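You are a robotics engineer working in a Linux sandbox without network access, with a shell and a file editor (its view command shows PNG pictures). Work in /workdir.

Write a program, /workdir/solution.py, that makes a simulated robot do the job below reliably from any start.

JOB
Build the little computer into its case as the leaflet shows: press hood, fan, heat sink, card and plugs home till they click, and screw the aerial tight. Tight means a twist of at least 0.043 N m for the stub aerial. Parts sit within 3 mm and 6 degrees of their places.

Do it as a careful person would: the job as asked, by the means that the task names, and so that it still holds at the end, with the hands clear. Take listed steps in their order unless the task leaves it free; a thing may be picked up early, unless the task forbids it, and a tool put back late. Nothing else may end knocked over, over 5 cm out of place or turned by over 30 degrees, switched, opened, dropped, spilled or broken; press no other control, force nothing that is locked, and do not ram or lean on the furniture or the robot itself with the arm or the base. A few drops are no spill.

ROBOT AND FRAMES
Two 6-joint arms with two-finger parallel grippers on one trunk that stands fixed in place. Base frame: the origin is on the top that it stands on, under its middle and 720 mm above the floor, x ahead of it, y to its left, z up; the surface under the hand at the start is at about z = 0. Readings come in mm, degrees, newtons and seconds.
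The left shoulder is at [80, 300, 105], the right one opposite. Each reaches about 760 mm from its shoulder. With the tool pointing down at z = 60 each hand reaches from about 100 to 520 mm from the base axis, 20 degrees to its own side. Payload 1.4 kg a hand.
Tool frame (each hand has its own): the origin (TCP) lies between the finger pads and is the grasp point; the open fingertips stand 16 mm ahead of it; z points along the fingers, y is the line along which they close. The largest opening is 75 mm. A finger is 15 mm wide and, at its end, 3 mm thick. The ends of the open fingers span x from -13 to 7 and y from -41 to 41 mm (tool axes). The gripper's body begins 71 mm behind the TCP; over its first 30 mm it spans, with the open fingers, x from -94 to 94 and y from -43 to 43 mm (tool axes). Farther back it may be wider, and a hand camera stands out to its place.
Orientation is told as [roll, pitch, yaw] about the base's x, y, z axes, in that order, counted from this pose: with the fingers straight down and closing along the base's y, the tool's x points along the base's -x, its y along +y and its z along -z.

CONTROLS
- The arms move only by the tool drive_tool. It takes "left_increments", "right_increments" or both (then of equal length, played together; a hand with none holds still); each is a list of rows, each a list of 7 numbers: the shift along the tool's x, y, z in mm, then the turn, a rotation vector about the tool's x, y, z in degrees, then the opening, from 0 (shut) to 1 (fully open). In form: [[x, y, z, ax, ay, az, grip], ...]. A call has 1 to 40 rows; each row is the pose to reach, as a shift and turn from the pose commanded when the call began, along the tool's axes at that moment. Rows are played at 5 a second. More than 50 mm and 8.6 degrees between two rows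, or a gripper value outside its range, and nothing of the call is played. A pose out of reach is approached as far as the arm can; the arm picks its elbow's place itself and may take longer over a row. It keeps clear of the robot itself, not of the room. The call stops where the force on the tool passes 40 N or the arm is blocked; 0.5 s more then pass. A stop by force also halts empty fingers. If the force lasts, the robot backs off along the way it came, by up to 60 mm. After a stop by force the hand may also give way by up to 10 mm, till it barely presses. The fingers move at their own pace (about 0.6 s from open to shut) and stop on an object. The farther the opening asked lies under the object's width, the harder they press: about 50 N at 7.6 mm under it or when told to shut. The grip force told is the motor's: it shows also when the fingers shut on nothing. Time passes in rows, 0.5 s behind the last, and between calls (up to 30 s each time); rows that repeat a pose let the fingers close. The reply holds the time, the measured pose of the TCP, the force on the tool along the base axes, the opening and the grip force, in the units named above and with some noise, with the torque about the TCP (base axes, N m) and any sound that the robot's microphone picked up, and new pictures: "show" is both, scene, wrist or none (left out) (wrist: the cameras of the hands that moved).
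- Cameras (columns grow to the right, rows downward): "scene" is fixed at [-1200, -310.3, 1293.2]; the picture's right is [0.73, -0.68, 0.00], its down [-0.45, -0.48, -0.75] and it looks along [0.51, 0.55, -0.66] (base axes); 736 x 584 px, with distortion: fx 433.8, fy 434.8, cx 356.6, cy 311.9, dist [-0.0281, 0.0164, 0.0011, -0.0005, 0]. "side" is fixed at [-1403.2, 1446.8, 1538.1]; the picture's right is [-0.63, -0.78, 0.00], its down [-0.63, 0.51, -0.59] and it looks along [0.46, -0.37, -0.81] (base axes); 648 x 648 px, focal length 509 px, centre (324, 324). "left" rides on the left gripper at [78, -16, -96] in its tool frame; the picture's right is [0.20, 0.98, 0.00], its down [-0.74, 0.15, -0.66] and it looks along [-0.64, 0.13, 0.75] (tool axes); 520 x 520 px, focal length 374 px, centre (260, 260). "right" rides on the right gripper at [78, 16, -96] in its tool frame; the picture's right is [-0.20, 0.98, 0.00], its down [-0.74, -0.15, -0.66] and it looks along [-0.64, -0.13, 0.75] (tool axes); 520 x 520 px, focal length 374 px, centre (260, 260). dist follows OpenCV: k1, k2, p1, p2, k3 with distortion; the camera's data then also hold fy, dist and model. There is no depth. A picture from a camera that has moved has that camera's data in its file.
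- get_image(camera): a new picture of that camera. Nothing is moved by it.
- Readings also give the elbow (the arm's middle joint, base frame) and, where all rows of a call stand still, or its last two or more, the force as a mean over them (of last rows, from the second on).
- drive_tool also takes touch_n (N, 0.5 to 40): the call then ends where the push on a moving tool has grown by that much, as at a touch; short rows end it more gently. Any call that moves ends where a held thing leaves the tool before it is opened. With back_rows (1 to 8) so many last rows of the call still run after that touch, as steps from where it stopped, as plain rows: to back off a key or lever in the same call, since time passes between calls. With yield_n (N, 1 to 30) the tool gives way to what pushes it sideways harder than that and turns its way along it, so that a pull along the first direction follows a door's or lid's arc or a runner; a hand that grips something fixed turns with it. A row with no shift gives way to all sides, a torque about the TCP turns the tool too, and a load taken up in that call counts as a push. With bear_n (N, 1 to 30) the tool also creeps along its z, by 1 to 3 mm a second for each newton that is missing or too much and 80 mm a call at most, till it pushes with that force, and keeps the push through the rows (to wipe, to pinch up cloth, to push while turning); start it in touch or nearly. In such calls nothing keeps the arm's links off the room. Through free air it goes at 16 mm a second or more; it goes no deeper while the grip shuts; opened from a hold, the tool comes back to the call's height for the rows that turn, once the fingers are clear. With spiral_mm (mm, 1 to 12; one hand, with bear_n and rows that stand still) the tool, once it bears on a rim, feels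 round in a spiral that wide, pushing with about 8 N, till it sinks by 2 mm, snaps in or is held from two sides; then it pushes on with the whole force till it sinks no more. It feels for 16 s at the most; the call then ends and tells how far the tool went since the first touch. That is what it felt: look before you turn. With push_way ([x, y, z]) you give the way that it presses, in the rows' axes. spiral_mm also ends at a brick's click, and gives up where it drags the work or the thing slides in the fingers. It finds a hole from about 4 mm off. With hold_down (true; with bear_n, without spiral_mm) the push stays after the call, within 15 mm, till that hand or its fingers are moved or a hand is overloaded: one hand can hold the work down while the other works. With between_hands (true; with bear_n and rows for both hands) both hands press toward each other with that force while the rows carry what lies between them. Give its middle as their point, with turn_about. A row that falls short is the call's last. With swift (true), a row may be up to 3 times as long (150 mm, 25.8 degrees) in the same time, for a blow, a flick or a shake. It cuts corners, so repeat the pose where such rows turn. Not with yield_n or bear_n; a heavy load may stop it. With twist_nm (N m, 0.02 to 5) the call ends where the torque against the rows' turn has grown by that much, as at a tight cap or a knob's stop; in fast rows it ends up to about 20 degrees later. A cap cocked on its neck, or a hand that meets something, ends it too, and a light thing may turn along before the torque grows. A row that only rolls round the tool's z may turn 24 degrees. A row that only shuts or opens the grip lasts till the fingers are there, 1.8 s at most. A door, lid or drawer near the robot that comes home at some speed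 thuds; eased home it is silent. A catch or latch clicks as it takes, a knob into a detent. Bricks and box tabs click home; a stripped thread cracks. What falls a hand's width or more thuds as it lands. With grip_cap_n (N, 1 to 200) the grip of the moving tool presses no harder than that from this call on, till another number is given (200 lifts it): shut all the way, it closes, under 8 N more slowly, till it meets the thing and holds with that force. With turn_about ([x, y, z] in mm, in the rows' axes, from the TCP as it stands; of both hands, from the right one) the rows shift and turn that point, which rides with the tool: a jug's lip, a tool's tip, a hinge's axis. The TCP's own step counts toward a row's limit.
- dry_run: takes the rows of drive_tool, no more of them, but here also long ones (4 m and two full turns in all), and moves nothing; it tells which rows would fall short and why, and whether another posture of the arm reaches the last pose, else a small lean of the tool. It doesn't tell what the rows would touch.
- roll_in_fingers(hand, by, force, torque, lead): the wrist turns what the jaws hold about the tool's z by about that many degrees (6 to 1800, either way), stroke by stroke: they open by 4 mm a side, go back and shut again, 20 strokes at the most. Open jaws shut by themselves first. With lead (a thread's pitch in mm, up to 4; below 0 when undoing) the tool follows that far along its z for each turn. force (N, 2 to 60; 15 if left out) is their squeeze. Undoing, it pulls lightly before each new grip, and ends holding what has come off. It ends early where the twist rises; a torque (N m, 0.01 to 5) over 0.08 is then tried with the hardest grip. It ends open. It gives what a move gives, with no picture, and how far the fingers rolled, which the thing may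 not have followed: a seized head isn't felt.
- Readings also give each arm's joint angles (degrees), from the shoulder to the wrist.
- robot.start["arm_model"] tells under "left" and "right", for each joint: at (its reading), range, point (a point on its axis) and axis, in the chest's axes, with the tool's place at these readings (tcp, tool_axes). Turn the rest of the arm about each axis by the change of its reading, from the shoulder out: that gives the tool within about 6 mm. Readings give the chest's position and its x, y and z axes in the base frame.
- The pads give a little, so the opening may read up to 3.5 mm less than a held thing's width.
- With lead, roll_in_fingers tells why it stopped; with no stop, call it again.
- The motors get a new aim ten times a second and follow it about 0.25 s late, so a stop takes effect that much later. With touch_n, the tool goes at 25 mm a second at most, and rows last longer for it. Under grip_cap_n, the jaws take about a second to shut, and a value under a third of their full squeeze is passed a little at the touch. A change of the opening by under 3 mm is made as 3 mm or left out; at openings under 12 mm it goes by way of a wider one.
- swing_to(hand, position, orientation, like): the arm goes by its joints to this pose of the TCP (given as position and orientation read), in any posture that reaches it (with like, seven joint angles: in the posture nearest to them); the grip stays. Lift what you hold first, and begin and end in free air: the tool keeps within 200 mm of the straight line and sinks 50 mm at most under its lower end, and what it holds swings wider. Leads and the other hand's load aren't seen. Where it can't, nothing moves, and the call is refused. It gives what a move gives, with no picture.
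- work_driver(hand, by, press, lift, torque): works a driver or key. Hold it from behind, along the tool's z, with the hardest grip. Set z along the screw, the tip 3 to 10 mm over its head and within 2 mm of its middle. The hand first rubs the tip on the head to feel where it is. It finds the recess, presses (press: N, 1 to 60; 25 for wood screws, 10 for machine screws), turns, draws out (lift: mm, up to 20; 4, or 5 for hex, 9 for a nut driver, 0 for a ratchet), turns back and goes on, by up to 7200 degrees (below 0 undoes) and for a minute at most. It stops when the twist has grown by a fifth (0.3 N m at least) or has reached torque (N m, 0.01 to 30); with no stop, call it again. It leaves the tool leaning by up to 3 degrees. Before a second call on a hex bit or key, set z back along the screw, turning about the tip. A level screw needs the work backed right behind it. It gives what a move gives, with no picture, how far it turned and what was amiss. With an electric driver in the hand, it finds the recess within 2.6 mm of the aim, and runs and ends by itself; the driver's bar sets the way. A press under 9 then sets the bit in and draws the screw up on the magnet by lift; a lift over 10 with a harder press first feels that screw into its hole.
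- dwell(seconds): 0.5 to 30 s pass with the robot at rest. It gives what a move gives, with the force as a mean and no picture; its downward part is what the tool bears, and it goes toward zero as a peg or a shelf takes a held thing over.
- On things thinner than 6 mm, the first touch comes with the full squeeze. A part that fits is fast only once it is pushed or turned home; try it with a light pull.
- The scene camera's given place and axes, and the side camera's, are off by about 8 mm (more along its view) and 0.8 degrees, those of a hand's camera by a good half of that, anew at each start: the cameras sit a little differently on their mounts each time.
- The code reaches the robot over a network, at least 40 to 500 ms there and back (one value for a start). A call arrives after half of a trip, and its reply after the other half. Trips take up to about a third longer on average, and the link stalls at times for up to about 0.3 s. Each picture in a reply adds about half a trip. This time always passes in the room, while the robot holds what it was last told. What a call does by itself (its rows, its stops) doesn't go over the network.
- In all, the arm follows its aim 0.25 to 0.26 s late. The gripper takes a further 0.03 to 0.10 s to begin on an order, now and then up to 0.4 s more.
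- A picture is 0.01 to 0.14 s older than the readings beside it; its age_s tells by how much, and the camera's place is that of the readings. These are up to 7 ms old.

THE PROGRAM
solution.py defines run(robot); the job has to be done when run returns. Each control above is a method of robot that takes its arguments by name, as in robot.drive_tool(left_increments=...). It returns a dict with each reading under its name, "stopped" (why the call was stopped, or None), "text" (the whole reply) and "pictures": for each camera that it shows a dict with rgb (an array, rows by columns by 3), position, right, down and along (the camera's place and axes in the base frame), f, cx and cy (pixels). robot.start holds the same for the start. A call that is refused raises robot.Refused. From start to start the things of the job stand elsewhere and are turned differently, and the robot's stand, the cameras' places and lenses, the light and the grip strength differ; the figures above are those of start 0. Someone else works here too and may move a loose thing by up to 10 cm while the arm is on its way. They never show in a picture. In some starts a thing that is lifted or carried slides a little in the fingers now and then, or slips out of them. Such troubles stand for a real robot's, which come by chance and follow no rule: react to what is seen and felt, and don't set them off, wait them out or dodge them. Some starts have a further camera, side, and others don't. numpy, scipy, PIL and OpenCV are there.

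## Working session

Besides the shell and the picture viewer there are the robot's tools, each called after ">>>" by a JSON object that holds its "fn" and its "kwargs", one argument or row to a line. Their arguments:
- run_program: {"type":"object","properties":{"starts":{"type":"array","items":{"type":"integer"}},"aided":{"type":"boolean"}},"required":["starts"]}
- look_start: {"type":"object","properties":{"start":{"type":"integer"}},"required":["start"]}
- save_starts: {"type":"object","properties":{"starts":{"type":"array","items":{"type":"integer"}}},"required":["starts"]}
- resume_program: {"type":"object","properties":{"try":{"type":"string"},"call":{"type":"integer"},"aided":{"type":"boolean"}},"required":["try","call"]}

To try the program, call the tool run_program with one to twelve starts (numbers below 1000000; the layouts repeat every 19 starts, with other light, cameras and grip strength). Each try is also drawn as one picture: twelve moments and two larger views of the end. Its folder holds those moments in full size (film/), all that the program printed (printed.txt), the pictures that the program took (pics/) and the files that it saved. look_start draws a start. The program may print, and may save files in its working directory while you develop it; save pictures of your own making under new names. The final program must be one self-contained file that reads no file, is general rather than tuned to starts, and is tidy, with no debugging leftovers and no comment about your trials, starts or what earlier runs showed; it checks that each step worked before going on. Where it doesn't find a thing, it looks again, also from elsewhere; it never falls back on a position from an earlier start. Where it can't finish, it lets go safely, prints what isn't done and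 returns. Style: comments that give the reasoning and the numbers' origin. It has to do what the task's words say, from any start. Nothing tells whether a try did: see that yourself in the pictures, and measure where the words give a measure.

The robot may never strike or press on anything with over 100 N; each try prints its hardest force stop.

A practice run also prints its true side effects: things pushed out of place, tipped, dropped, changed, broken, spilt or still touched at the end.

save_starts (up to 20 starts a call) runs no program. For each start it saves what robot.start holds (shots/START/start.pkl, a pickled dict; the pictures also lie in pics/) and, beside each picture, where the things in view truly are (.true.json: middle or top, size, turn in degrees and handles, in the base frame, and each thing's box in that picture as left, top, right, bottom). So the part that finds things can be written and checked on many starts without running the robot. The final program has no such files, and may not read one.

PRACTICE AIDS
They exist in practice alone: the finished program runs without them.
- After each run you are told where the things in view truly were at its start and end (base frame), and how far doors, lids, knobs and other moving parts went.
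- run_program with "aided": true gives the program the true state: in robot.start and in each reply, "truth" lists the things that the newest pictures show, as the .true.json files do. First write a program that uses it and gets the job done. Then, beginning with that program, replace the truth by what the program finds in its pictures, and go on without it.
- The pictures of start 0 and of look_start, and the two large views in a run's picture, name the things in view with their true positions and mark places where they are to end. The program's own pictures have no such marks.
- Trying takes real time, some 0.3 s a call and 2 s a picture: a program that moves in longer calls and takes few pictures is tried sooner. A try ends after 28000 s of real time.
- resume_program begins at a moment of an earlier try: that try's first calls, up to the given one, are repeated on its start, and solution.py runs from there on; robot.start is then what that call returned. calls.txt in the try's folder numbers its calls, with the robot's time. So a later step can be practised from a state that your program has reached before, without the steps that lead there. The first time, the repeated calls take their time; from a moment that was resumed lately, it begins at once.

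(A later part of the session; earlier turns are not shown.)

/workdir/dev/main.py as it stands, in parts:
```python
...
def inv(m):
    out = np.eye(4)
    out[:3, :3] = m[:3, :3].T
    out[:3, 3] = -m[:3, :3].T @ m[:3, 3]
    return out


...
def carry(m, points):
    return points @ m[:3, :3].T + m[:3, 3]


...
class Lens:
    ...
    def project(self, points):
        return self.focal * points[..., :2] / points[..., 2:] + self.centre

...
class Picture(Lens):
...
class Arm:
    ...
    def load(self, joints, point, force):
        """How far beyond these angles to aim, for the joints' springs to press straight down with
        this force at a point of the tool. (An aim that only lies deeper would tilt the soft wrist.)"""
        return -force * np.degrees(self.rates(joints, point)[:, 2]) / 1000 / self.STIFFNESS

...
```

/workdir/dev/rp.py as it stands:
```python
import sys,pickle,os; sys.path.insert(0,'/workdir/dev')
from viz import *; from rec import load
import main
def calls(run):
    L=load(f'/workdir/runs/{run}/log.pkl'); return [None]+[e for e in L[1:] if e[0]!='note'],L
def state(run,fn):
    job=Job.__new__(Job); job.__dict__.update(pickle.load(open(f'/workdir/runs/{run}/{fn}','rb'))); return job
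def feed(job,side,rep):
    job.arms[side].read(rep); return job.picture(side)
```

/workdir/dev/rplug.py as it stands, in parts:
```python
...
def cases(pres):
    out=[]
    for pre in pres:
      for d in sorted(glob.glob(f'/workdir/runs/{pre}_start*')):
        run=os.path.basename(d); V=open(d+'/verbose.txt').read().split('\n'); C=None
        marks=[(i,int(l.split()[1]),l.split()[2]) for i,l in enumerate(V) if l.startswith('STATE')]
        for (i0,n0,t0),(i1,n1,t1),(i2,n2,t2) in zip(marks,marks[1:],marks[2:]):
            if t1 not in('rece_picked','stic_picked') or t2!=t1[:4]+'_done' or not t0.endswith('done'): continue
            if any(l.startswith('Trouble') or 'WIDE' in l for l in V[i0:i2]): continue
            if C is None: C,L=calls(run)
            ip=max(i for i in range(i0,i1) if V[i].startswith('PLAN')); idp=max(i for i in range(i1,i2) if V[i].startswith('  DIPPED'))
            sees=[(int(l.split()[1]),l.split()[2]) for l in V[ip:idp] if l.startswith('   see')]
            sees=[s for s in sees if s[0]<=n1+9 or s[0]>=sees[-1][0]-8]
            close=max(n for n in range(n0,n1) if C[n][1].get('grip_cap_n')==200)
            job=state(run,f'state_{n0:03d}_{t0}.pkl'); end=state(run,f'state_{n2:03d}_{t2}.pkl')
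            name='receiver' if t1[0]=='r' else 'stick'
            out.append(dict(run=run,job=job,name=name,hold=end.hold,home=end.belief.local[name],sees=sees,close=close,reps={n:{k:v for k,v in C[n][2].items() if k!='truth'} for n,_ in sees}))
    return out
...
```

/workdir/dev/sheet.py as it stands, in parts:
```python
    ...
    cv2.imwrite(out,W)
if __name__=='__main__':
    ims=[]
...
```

>>> {"fn": "run_program", "kwargs": {
  "starts": [226,227,228,229,230,231,232,234],
  "aided": true
}}

```text
start 226: the program ran to its end; ended at 317 s after 292 calls; force stops 0; side effects: none; picture: runs/030_start226/film.png
truly, at the start (base frame, mm): case base middle [319.0, 64.0, 12.0], turned -94.0 degrees; computer board middle [303.0, 258.0, 9.0], turned -99.0 degrees; heat sink middle [375.0, 227.0, 9.0], turned -37.0 degrees; servo card middle [162.0, 171.0, 13.0], turned -101.0 degrees; case hood middle [460.0, 301.0, 22.0], turned -168.0 degrees; cooling fan middle [217.0, 49.0, 8.0], turned -46.0 degrees; stub aerial middle [277.0, -163.0, 58.0], turned -76.0 degrees; trackball receiver middle [238.0, -171.0, 37.0], turned -76.0 degrees; memory stick middle [224.0, -116.0, 41.0], turned -76.0 degrees; trackball ball middle [208.0, -263.0, 25.0], turned 3.0 degrees; small dish middle [232.0, 395.0, 11.0], turned -90.0 degrees; small dish middle [208.0, -263.0, 11.0], turned -99.0 degrees; wrist rest middle [307.0, 480.0, 12.0], turned 0.0 degrees; plug holder middle [251.0, -139.0, 11.0], turned -76.0 degrees; leaflet middle [559.0, -42.0, 118.0], turned -79.0 degrees; key cap middle [347.0, 570.0, 8.0], turned -90.0 degrees
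truly, at the end (base frame, mm): case base middle [319.0, 64.0, 12.0], turned -94.0 degrees; computer board middle [352.0, 307.0, 9.0], turned -112.0 degrees; heat sink middle [372.0, 226.0, 9.0], turned -37.0 degrees; servo card middle [265.0, 192.0, 3.0], turned 63.0 degrees; case hood middle [458.0, 316.0, 22.0], turned -180.0 degrees; cooling fan middle [220.0, 51.0, 8.0], turned -45.0 degrees; stub aerial middle [333.0, -177.0, 11.0], turned -108.0 degrees; trackball receiver middle [324.0, -254.0, 25.0], turned -78.0 degrees; memory stick middle [182.0, -172.0, 4.0], turned -136.0 degrees; trackball ball middle [208.0, -263.0, 25.0], turned 3.0 degrees; small dish middle [208.0, -263.0, 11.0], turned -99.0 degrees; wrist rest middle [307.0, 480.0, 12.0], turned 0.0 degrees; small dish middle [232.0, 395.0, 11.0], turned -90.0 degrees; plug holder middle [252.0, -138.0, 11.0], turned -76.0 degrees; key cap middle [347.0, 570.0, 8.0], turned -90.0 degrees; resin ball middle [427.0, 635.0, 33.0], turned -90.0 degrees
aerial from [ 241. -214.  140.] to [333.0, -177.0, 11.0] tilt 100 dist 99 [81, 84]
receiver from [ 325. -288.  140.] to [324.0, -254.0, 25.0] tilt 0 dist 34 [113, 116]
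stick from [ 223. -237.  140.] to [182.0, -172.0, 4.0] tilt 90 dist 77 [145, 148]
heat sink from [343. 235. 126.] to [372.0, 226.0, 9.0] tilt 0 dist 31 [177, 180]
card from [295. 247. 120.] to [265.0, 192.0, 3.0] tilt 97 dist 63 [209, 212]
fan from [240.  45. 110.] to [220.0, 51.0, 8.0] tilt 0 dist 20 [241, 244]
board trouble the board is not where it was
hood from [460. 292. 120.] to [458.0, 316.0, 22.0] tilt 0 dist 24 [289, 292]

start 227: the program ran to its end; ended at 416 s after 304 calls; force stops 0; side effects: none; picture: runs/030_start227/film.png
truly, at the start (base frame, mm): case base middle [258.0, -10.0, 12.0], turned -174.0 degrees; computer board middle [101.0, 115.0, 9.0], turned 54.0 degrees; heat sink middle [137.0, -121.0, 9.0], turned -17.0 degrees; servo card middle [271.0, -294.0, 13.0], turned -169.0 degrees; case hood middle [335.0, 210.0, 22.0], turned -40.0 degrees; cooling fan middle [210.0, -189.0, 8.0], turned 139.0 degrees; stub aerial middle [335.0, -192.0, 58.0], turned -83.0 degrees; trackball receiver middle [295.0, -195.0, 37.0], turned -83.0 degrees; memory stick middle [288.0, -139.0, 41.0], turned -83.0 degrees; wrist rest middle [257.0, 330.0, 12.0], turned 0.0 degrees; key cap middle [297.0, 420.0, 8.0], turned -90.0 degrees; plug holder middle [311.0, -164.0, 11.0], turned -83.0 degrees; leaflet middle [534.0, -153.0, 118.0], turned -97.0 degrees; resin ball middle [377.0, 485.0, 33.0], turned -90.0 degrees; ball rest middle [377.0, 485.0, 6.0], turned -90.0 degrees; trackball ball middle [217.0, -385.0, 25.0], turned 31.0 degrees
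truly, at the end (base frame, mm): case base middle [258.0, -10.0, 12.0], turned -174.0 degrees; computer board middle [147.0, 96.0, 9.0], turned 63.0 degrees; heat sink middle [137.0, -124.0, 9.0], turned -19.0 degrees; servo card middle [298.0, -234.0, 13.0], turned -166.0 degrees; case hood middle [341.0, 208.0, 22.0], turned -40.0 degrees; cooling fan middle [214.0, -184.0, 8.0], turned 139.0 degrees; stub aerial middle [344.0, 61.0, 6.0], turned -1.0 degrees; trackball receiver middle [403.0, -139.0, 4.0], turned -14.0 degrees; memory stick middle [290.0, -167.0, 16.0], turned 131.0 degrees; trackball ball middle [217.0, -385.0, 25.0], turned 31.0 degrees; small dish middle [217.0, -385.0, 11.0], turned -71.0 degrees; wrist rest middle [257.0, 330.0, 12.0], turned 0.0 degrees; small dish middle [182.0, 245.0, 11.0], turned -90.0 degrees; key cap middle [297.0, 420.0, 8.0], turned -90.0 degrees; plug holder middle [312.0, -164.0, 11.0], turned -83.0 degrees; key switch middle [237.0, 435.0, 11.0], turned -90.0 degrees
aerial from [309.  32. 140.] to [344.0, 61.0, 6.0] tilt 90 dist 45 [81, 84]
receiver from [315. -95. 147.] to [403.0, -139.0, 4.0] tilt 90 dist 98 [113, 116]
stick from [ 280. -138.  140.] to [290.0, -167.0, 16.0] tilt 90 dist 31 [148, 151]
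heat sink from [ 128. -121.  118.] to [137.0, -124.0, 9.0] tilt 0 dist 9 [186, 189]
card from [ 267. -184.  122.] to [298.0, -234.0, 13.0] tilt 0 dist 59 [218, 221]
fan from [ 239. -185.  107.] to [214.0, -184.0, 8.0] tilt 0 dist 25 [250, 253]
board trouble the board is not where it was
hood from [313. 215. 140.] to [341.0, 208.0, 22.0] tilt 0 dist 29 [301, 304]

start 228: the program ran to its end; ended at 382 s after 320 calls; force stops 0; side effects: none; picture: runs/030_start228/film.png
truly, at the start (base frame, mm): case base middle [347.0, 18.0, 12.0], turned -91.0 degrees; computer board middle [77.0, 140.0, 9.0], turned 129.0 degrees; heat sink middle [415.0, 247.0, 9.0], turned -121.0 degrees; servo card middle [214.0, 29.0, 13.0], turned 20.0 degrees; case hood middle [297.0, 203.0, 22.0], turned 93.0 degrees; cooling fan middle [159.0, -54.0, 8.0], turned -70.0 degrees; stub aerial middle [311.0, -218.0, 58.0], turned -99.0 degrees; trackball receiver middle [272.0, -209.0, 37.0], turned -99.0 degrees; memory stick middle [281.0, -154.0, 41.0], turned -99.0 degrees; wrist rest middle [307.0, 430.0, 12.0], turned 0.0 degrees; plug holder middle [296.0, -185.0, 11.0], turned -99.0 degrees; small dish middle [232.0, 345.0, 11.0], turned -90.0 degrees; trackball ball middle [221.0, -330.0, 25.0], turned 10.0 degrees; small dish middle [221.0, -330.0, 11.0], turned -92.0 degrees; leaflet middle [533.0, -109.0, 118.0], turned -90.0 degrees; key cap middle [347.0, 520.0, 8.0], turned -90.0 degrees
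truly, at the end (base frame, mm): case base middle [347.0, 18.0, 12.0], turned -91.0 degrees; computer board middle [78.0, 142.0, 9.0], turned 128.0 degrees; heat sink middle [411.0, 243.0, 9.0], turned -121.0 degrees; servo card middle [219.0, 23.0, 13.0], turned 20.0 degrees; case hood middle [371.0, 161.0, 22.0], turned 87.0 degrees; cooling fan middle [172.0, -46.0, 8.0], turned -69.0 degrees; stub aerial middle [258.0, -37.0, 6.0], turned -148.0 degrees; trackball receiver middle [296.0, -307.0, 4.0], turned 20.0 degrees; memory stick middle [277.0, -104.0, 14.0], turned 104.0 degrees; trackball ball middle [221.0, -330.0, 25.0], turned 10.0 degrees; small dish middle [221.0, -330.0, 11.0], turned -92.0 degrees; plug holder middle [297.0, -185.0, 11.0], turned -98.0 degrees; small dish middle [232.0, 345.0, 11.0], turned -90.0 degrees; wrist rest middle [307.0, 430.0, 12.0], turned 0.0 degrees; leaflet middle [533.0, -109.0, 118.0], turned -90.0 degrees; key cap middle [347.0, 520.0, 8.0], turned -90.0 degrees
aerial from [287. -82. 124.] to [258.0, -37.0, 6.0] tilt 90 dist 53 [81, 84]
receiver from [ 297. -142.  150.] to [296.0, -307.0, 4.0] tilt 90 dist 165 [113, 116]
stick from [ 280. -185.  160.] to [277.0, -104.0, 14.0] tilt 100 dist 81 [145, 148]
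heat sink from [383. 217. 121.] to [411.0, 243.0, 9.0] tilt 0 dist 38 [177, 180]
card from [206.  30. 120.] to [219.0, 23.0, 13.0] tilt 0 dist 15 [212, 215]
fan from [214.  -1. 105.] to [172.0, -46.0, 8.0] tilt 0 dist 62 [253, 256]
board from [ 60. 166.  95.] to [78.0, 142.0, 9.0] tilt 0 dist 30 [285, 288]
hood from [367. 126. 147.] to [371.0, 161.0, 22.0] tilt 0 dist 35 [317, 320]

start 229: the program ran to its end; ended at 363 s after 323 calls; force stops 0; side effects: none; picture: runs/030_start229/film.png
truly, at the start (base frame, mm): case base middle [288.0, -62.0, 12.0], turned -103.0 degrees; computer board middle [90.0, 26.0, 9.0], turned -87.0 degrees; servo card middle [148.0, -135.0, 13.0], turned 64.0 degrees; case hood middle [355.0, 101.0, 22.0], turned 152.0 degrees; cooling fan middle [166.0, -46.0, 8.0], turned -168.0 degrees; stub aerial middle [243.0, -259.0, 58.0], turned -104.0 degrees; trackball receiver middle [204.0, -248.0, 37.0], turned -104.0 degrees; memory stick middle [218.0, -193.0, 41.0], turned -104.0 degrees; trackball ball middle [354.0, -361.0, 25.0], turned 16.0 degrees; small dish middle [354.0, -361.0, 11.0], turned -86.0 degrees; wrist rest middle [307.0, 380.0, 12.0], turned 0.0 degrees; small dish middle [232.0, 295.0, 11.0], turned -90.0 degrees; key cap middle [347.0, 470.0, 8.0], turned -90.0 degrees; plug holder middle [231.0, -225.0, 11.0], turned -104.0 degrees; key switch middle [287.0, 485.0, 11.0], turned -90.0 degrees; resin ball middle [427.0, 535.0, 33.0], turned -90.0 degrees
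truly, at the end (base frame, mm): case base middle [288.0, -62.0, 12.0], turned -103.0 degrees; computer board middle [246.0, 44.0, 15.0], turned -70.0 degrees; heat sink middle [255.0, 106.0, 9.0], turned 117.0 degrees; servo card middle [182.0, -173.0, 3.0], turned 70.0 degrees; case hood middle [351.0, 103.0, 22.0], turned 152.0 degrees; cooling fan middle [171.0, -49.0, 8.0], turned -165.0 degrees; stub aerial middle [307.0, -256.0, 10.0], turned -84.0 degrees; trackball receiver middle [320.0, -119.0, 14.0], turned -65.0 degrees; memory stick middle [317.0, -67.0, 39.0], turned -104.0 degrees; trackball ball middle [354.0, -361.0, 25.0], turned 16.0 degrees; small dish middle [354.0, -361.0, 11.0], turned -86.0 degrees; plug holder middle [230.0, -225.0, 11.0], turned -105.0 degrees; leaflet middle [566.0, 34.0, 118.0], turned -88.0 degrees; small dish middle [232.0, 295.0, 11.0], turned -90.0 degrees; wrist rest middle [307.0, 380.0, 12.0], turned 0.0 degrees; key cap middle [347.0, 470.0, 8.0], turned -90.0 degrees
aerial from [ 204. -258.  139.] to [307.0, -256.0, 10.0] tilt 99 dist 103 [78, 81]
receiver from [ 361. -111.  140.] to [320.0, -119.0, 14.0] tilt 90 dist 42 [110, 113]
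stick from [308. -65. 125.] to [317.0, -67.0, 39.0] tilt 0 dist 9 [142, 145]
heat sink from [247. 118. 120.] to [255.0, 106.0, 9.0] tilt 0 dist 15 [174, 177]
card from [216. -91. 119.] to [182.0, -173.0, 3.0] tilt 97 dist 88 [215, 218]
fan from [162. -41.  81.] to [171.0, -49.0, 8.0] tilt 0 dist 13 [253, 256]
board from [275.  63. 140.] to [246.0, 44.0, 15.0] tilt 8 dist 35 [285, 288]
hood from [347. 108.  99.] to [351.0, 103.0, 22.0] tilt 0 dist 7 [320, 323]

start 230: the program ran to its end; ended at 403 s after 317 calls; force stops 0; side effects: none; picture: runs/030_start230/film.png
truly, at the start (base frame, mm): case base middle [305.0, 17.0, 12.0], turned -1.0 degrees; computer board middle [170.0, 184.0, 9.0], turned -71.0 degrees; heat sink middle [117.0, 58.0, 9.0], turned -34.0 degrees; servo card middle [350.0, -176.0, 13.0], turned 155.0 degrees; case hood middle [450.0, 308.0, 22.0], turned 88.0 degrees; cooling fan middle [216.0, -222.0, 8.0], turned -62.0 degrees; stub aerial middle [255.0, -139.0, 58.0], turned -85.0 degrees; trackball receiver middle [215.0, -141.0, 37.0], turned -85.0 degrees; memory stick middle [210.0, -85.0, 41.0], turned -85.0 degrees; trackball ball middle [347.0, -312.0, 25.0], turned -2.0 degrees; small dish middle [347.0, -312.0, 11.0], turned -104.0 degrees; small dish middle [232.0, 395.0, 11.0], turned -90.0 degrees; wrist rest middle [307.0, 480.0, 12.0], turned 0.0 degrees; plug holder middle [233.0, -111.0, 11.0], turned -85.0 degrees; key cap middle [347.0, 570.0, 8.0], turned -90.0 degrees; key switch middle [287.0, 585.0, 11.0], turned -90.0 degrees
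truly, at the end (base frame, mm): case base middle [305.0, 17.0, 12.0], turned -1.0 degrees; computer board middle [394.0, 38.0, 16.0], turned -75.0 degrees; heat sink middle [118.0, 54.0, 9.0], turned -34.0 degrees; servo card middle [431.0, -209.0, 13.0], turned -21.0 degrees; case hood middle [420.0, 312.0, 22.0], turned 102.0 degrees; cooling fan middle [280.0, -58.0, 15.0], turned -84.0 degrees; stub aerial middle [234.0, -6.0, 16.0], turned -175.0 degrees; trackball receiver middle [184.0, -144.0, 12.0], turned -87.0 degrees; memory stick middle [293.0, -133.0, 4.0], turned 27.0 degrees; trackball ball middle [347.0, -312.0, 25.0], turned -2.0 degrees; small dish middle [347.0, -312.0, 11.0], turned -104.0 degrees; wrist rest middle [307.0, 480.0, 12.0], turned 0.0 degrees; small dish middle [232.0, 395.0, 11.0], turned -90.0 degrees; key cap middle [347.0, 570.0, 8.0], turned -90.0 degrees; plug holder middle [233.0, -111.0, 11.0], turned -84.0 degrees; key switch middle [287.0, 585.0, 11.0], turned -90.0 degrees
aerial from [229. -56. 110.] to [234.0, -6.0, 16.0] tilt 90 dist 51 [81, 84]
receiver from [ 207. -146.  140.] to [184.0, -144.0, 12.0] tilt 109 dist 23 [113, 116]
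stick from [263. -38. 139.] to [293.0, -133.0, 4.0] tilt 90 dist 99 [151, 154]
heat sink from [107.  59. 120.] to [118.0, 54.0, 9.0] tilt 0 dist 12 [183, 186]
card from [ 343. -221.  120.] to [431.0, -209.0, 13.0] tilt 180 dist 89 [218, 221]
fan from [272. -26. 139.] to [280.0, -58.0, 15.0] tilt 28 dist 33 [250, 253]
board from [376.  21. 111.] to [394.0, 38.0, 16.0] tilt 11 dist 25 [282, 285]
hood from [447. 302. 120.] to [420.0, 312.0, 22.0] tilt 0 dist 28 [314, 317]

start 231: the program ran to its end; ended at 340 s after 306 calls; force stops 0; side effects: none; picture: runs/030_start231/film.png
truly, at the start (base frame, mm): case base middle [328.0, -59.0, 12.0], turned 72.0 degrees; computer board middle [212.0, 98.0, 9.0], turned 114.0 degrees; heat sink middle [133.0, -240.0, 9.0], turned 24.0 degrees; servo card middle [255.0, -199.0, 13.0], turned -174.0 degrees; case hood middle [377.0, 143.0, 22.0], turned -61.0 degrees; cooling fan middle [182.0, -151.0, 8.0], turned -61.0 degrees; stub aerial middle [321.0, -328.0, 58.0], turned -86.0 degrees; trackball receiver middle [281.0, -329.0, 37.0], turned -86.0 degrees; memory stick middle [277.0, -273.0, 41.0], turned -86.0 degrees; wrist rest middle [307.0, 330.0, 12.0], turned 0.0 degrees; plug holder middle [299.0, -300.0, 11.0], turned -86.0 degrees; key cap middle [347.0, 420.0, 8.0], turned -90.0 degrees; trackball ball middle [331.0, -426.0, 25.0], turned 39.0 degrees; small dish middle [331.0, -426.0, 11.0], turned -63.0 degrees; leaflet middle [552.0, -179.0, 118.0], turned -87.0 degrees; small dish middle [232.0, 245.0, 11.0], turned -90.0 degrees
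truly, at the end (base frame, mm): case base middle [328.0, -59.0, 12.0], turned 72.0 degrees; computer board middle [213.0, 100.0, 9.0], turned 114.0 degrees; heat sink middle [201.0, -212.0, 11.0], turned 36.0 degrees; servo card middle [227.0, -194.0, 13.0], turned 176.0 degrees; case hood middle [371.0, 134.0, 22.0], turned -91.0 degrees; cooling fan middle [183.0, -148.0, 8.0], turned -68.0 degrees; stub aerial middle [320.0, -329.0, 58.0], turned -86.0 degrees; trackball receiver middle [258.0, -330.0, 16.0], turned -86.0 degrees; memory stick middle [213.0, -79.0, 9.0], turned -84.0 degrees; plug holder middle [298.0, -300.0, 11.0], turned -86.0 degrees; trackball ball middle [331.0, -426.0, 25.0], turned 39.0 degrees; small dish middle [331.0, -426.0, 11.0], turned -63.0 degrees; small dish middle [232.0, 245.0, 11.0], turned -90.0 degrees; wrist rest middle [307.0, 330.0, 12.0], turned 0.0 degrees; key cap middle [347.0, 420.0, 8.0], turned -90.0 degrees; leaflet middle [552.0, -179.0, 118.0], turned -87.0 degrees
aerial from [ 316. -330.  140.] to [321.0, -329.0, 58.0] tilt 0 dist 5 [80, 83]
receiver from [ 293. -293.  140.] to [258.0, -330.0, 16.0] tilt 121 dist 51 [112, 115]
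stick from [218. -55. 125.] to [213.0, -79.0, 9.0] tilt 90 dist 25 [144, 147]
heat sink from [ 210. -189.  126.] to [201.0, -212.0, 11.0] tilt 90 dist 25 [180, 183]
card from [ 249. -203.   99.] to [227.0, -194.0, 13.0] tilt 0 dist 23 [212, 215]
fan from [ 179. -152.  121.] to [183.0, -148.0, 8.0] tilt 0 dist 6 [250, 253]
board trouble the left arm was stopped: stopped in row 6 (left hand): the held thing left the tool; the commanded pose is now the measured one
hood from [362. 113. 140.] to [371.0, 134.0, 22.0] tilt 0 dist 23 [303, 306]

start 232: the program ran to its end; ended at 371 s after 317 calls; force stops 0; side effects: none; picture: runs/030_start232/film.png
truly, at the start (base frame, mm): case base middle [152.0, -57.0, 12.0], turned 107.0 degrees; computer board middle [205.0, 189.0, 9.0], turned 73.0 degrees; heat sink middle [318.0, 150.0, 9.0], turned -54.0 degrees; servo card middle [314.0, 73.0, 13.0], turned 52.0 degrees; case hood middle [390.0, 264.0, 22.0], turned 69.0 degrees; cooling fan middle [335.0, -31.0, 8.0], turned 18.0 degrees; stub aerial middle [325.0, -169.0, 58.0], turned -96.0 degrees; trackball receiver middle [285.0, -162.0, 37.0], turned -96.0 degrees; memory stick middle [291.0, -107.0, 41.0], turned -96.0 degrees; trackball ball middle [337.0, -336.0, 25.0], turned -6.0 degrees; small dish middle [337.0, -336.0, 11.0], turned -108.0 degrees; wrist rest middle [307.0, 380.0, 12.0], turned 0.0 degrees; small dish middle [232.0, 295.0, 11.0], turned -90.0 degrees; key cap middle [347.0, 470.0, 8.0], turned -90.0 degrees; leaflet middle [548.0, -141.0, 118.0], turned -79.0 degrees; plug holder middle [308.0, -137.0, 11.0], turned -96.0 degrees
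truly, at the end (base frame, mm): case base middle [152.0, -57.0, 12.0], turned 107.0 degrees; computer board middle [189.0, 202.0, 9.0], turned 95.0 degrees; heat sink middle [315.0, 151.0, 9.0], turned -54.0 degrees; servo card middle [320.0, 70.0, 13.0], turned 52.0 degrees; case hood middle [415.0, 274.0, 22.0], turned 89.0 degrees; cooling fan middle [221.0, 240.0, 17.0], turned -85.0 degrees; stub aerial middle [243.0, -100.0, 46.0], turned -93.0 degrees; trackball receiver middle [378.0, -249.0, 25.0], turned -97.0 degrees; memory stick middle [218.0, -155.0, 4.0], turned -107.0 degrees; trackball ball middle [337.0, -336.0, 25.0], turned -6.0 degrees; wrist rest middle [307.0, 380.0, 12.0], turned 0.0 degrees; small dish middle [337.0, -336.0, 11.0], turned -108.0 degrees; small dish middle [232.0, 295.0, 11.0], turned -90.0 degrees; key cap middle [347.0, 470.0, 8.0], turned -90.0 degrees; resin ball middle [427.0, 535.0, 33.0], turned -90.0 degrees; plug holder middle [309.0, -136.0, 11.0], turned -96.0 degrees
aerial from [ 244. -109.  125.] to [243.0, -100.0, 46.0] tilt 0 dist 9 [85, 88]
receiver from [ 375. -260.  110.] to [378.0, -249.0, 25.0] tilt 0 dist 11 [117, 120]
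stick from [ 255. -165.  125.] to [218.0, -155.0, 4.0] tilt 90 dist 38 [152, 155]
heat sink from [324. 145.  82.] to [315.0, 151.0, 9.0] tilt 0 dist 10 [187, 190]
card from [334. 105. 120.] to [320.0, 70.0, 13.0] tilt 0 dist 38 [222, 225]
fan from [270. 222. 110.] to [238.0, 223.0, 19.0] tilt 90 dist 32 [257, 260]
board trouble the board is not where it was
hood from [326. 306. 144.] to [415.0, 274.0, 22.0] tilt 0 dist 94 [314, 317]

start 234: the program ran to its end; ended at 370 s after 318 calls; force stops 0; side effects: none; picture: runs/030_start234/film.png
truly, at the start (base frame, mm): case base middle [288.0, 92.0, 12.0], turned 6.0 degrees; computer board middle [195.0, 214.0, 9.0], turned 19.0 degrees; heat sink middle [150.0, 33.0, 9.0], turned 28.0 degrees; servo card middle [319.0, -56.0, 13.0], turned -3.0 degrees; case hood middle [366.0, 329.0, 22.0], turned -88.0 degrees; cooling fan middle [102.0, -128.0, 8.0], turned 94.0 degrees; stub aerial middle [275.0, -198.0, 58.0], turned -102.0 degrees; trackball receiver middle [236.0, -188.0, 37.0], turned -102.0 degrees; memory stick middle [248.0, -133.0, 41.0], turned -102.0 degrees; trackball ball middle [392.0, -305.0, 25.0], turned 26.0 degrees; small dish middle [392.0, -305.0, 11.0], turned -76.0 degrees; wrist rest middle [307.0, 430.0, 12.0], turned 0.0 degrees; small dish middle [232.0, 345.0, 11.0], turned -90.0 degrees; plug holder middle [261.0, -165.0, 11.0], turned -102.0 degrees; key cap middle [347.0, 520.0, 8.0], turned -90.0 degrees; leaflet middle [548.0, 52.0, 118.0], turned -90.0 degrees
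truly, at the end (base frame, mm): case base middle [288.0, 92.0, 12.0], turned 6.0 degrees; computer board middle [199.0, 213.0, 9.0], turned 20.0 degrees; heat sink middle [106.0, 159.0, 9.0], turned 42.0 degrees; servo card middle [319.0, -68.0, 8.0], turned -3.0 degrees; case hood middle [397.0, 288.0, 22.0], turned -114.0 degrees; cooling fan middle [227.0, -78.0, 8.0], turned 97.0 degrees; stub aerial middle [365.0, -293.0, 24.0], turned 158.0 degrees; trackball receiver middle [332.0, -345.0, 4.0], turned -102.0 degrees; memory stick middle [306.0, -85.0, 4.0], turned -87.0 degrees; wrist rest middle [307.0, 430.0, 12.0], turned 0.0 degrees; trackball ball middle [392.0, -305.0, 25.0], turned 26.0 degrees; small dish middle [232.0, 345.0, 11.0], turned -90.0 degrees; small dish middle [392.0, -305.0, 11.0], turned -76.0 degrees; plug holder middle [261.0, -165.0, 11.0], turned -102.0 degrees; key cap middle [347.0, 520.0, 8.0], turned -90.0 degrees; leaflet middle [548.0, 52.0, 118.0], turned -90.0 degrees
aerial from [ 364. -284.  140.] to [365.0, -293.0, 24.0] tilt 111 dist 9 [78, 81]
receiver from [ 342. -326.  152.] to [332.0, -345.0, 4.0] tilt 90 dist 22 [110, 113]
stick from [277. -18. 140.] to [306.0, -85.0, 4.0] tilt 90 dist 73 [142, 145]
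heat sink from [237.  82. 120.] to [106.0, 159.0, 9.0] tilt 180 dist 152 [177, 180]
card from [311. -61. 120.] to [319.0, -68.0, 8.0] tilt 69 dist 11 [209, 212]
fan from [269. -42. 120.] to [227.0, -78.0, 8.0] tilt 0 dist 55 [251, 254]
board from [212. 183. 121.] to [199.0, 213.0, 9.0] tilt 0 dist 33 [283, 286]
hood from [384. 240. 148.] to [397.0, 288.0, 22.0] tilt 0 dist 50 [315, 318]
```

```bash
cd /workdir/dev; cat sheet.py; cat > drops.py <<'EOF'
from rp import *
import glob
def gather(pre):
    out=[]
    for d in sorted(glob.glob(f'/workdir/runs/{pre}_start*')):
        L=load(d+'/log.pkl'); run=os.path.basename(d); by={}
        for e in L[1:]:
            if e[0]=='note' and e[1]['tag']=='drop': by.setdefault(e[2]['name'],[]).append(e[2])
        C=[None]+[e for e in L[1:] if e[0]!='note']
        for name,v in by.items():
            for x in v: x['reply']={k:w for k,w in C[x['n']][2].items() if k!='truth'}
            out.append(dict(run=run,name=name,views=v,state=os.path.basename(glob.glob(f'{d}/state*drop_{name[:4]}.pkl')[0])))
    return out
def crop(v,r=70,size=190):
    p=Picture(v['pic']); c=carry(inv(v['eye']),np.array(v['truth']['centre'])); u,w=p.project(c)
    im=cv2.getRectSubPix(v['pic']['rgb'][...,::-1].copy(),(2*r,2*r),(float(u),float(w)))
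    im=cv2.resize((255*(im/255.)**(1/1.3)).astype(np.uint8),(size,size),interpolation=cv2.INTER_CUBIC)[::-1,::-1].copy()
    return im
if __name__=='__main__':
    D=gather('030'); pickle.dump(D,open('/workdir/dev/drops.pkl','wb')); print(len(D))
    for k,names in enumerate((('aerial','receiver','stick'),('heat sink','card','fan'))):
        rows=[]
        for nm in names:
            for j in (0,1):
                row=[]
                for d in D:
                    if d['name']==nm:
                        im=crop(d['views'][j],{'aerial':100,'heat sink':40,'card':50,'fan':60}.get(nm,70),240); cv2.putText(im,f"{d['run'][-3:]} t{d['views'][j]['truth']['tilt']}",(3,14),0,.45,(255,255,255),1); row.append(im)
                rows.append(np.hstack(row))
        cv2.imwrite(f'/tmp/{"ab"[k]}.png',np.vstack(rows))
EOF
python drops.py
```

```text
import sys,cv2,numpy as np
def sheet(ims,cols,out='/tmp/a.png',scale=1):
    ims=[cv2.resize(i,None,fx=scale,fy=scale,interpolation=cv2.INTER_CUBIC if scale>1 else cv2.INTER_AREA) for i in ims]
    h=max(i.shape[0] for i in ims);w=max(i.shape[1] for i in ims)
    W=np.zeros((h*((len(ims)+cols-1)//cols),w*cols,3),np.uint8)
    for k,i in enumerate(ims): W[k//cols*h:k//cols*h+i.shape[0],k%cols*w:k%cols*w+i.shape[1]]=i
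    cv2.imwrite(out,W)
if __name__=='__main__':
    ims=[]
    for f in sys.argv[3:]:
        i=cv2.imread(f); cv2.putText(i,f.split('/')[-1][:-4],(4,14),0,.45,(0,255,255),1); ims.append(i)
    sheet(ims,int(sys.argv[1]),scale=float(sys.argv[2]))
60
```

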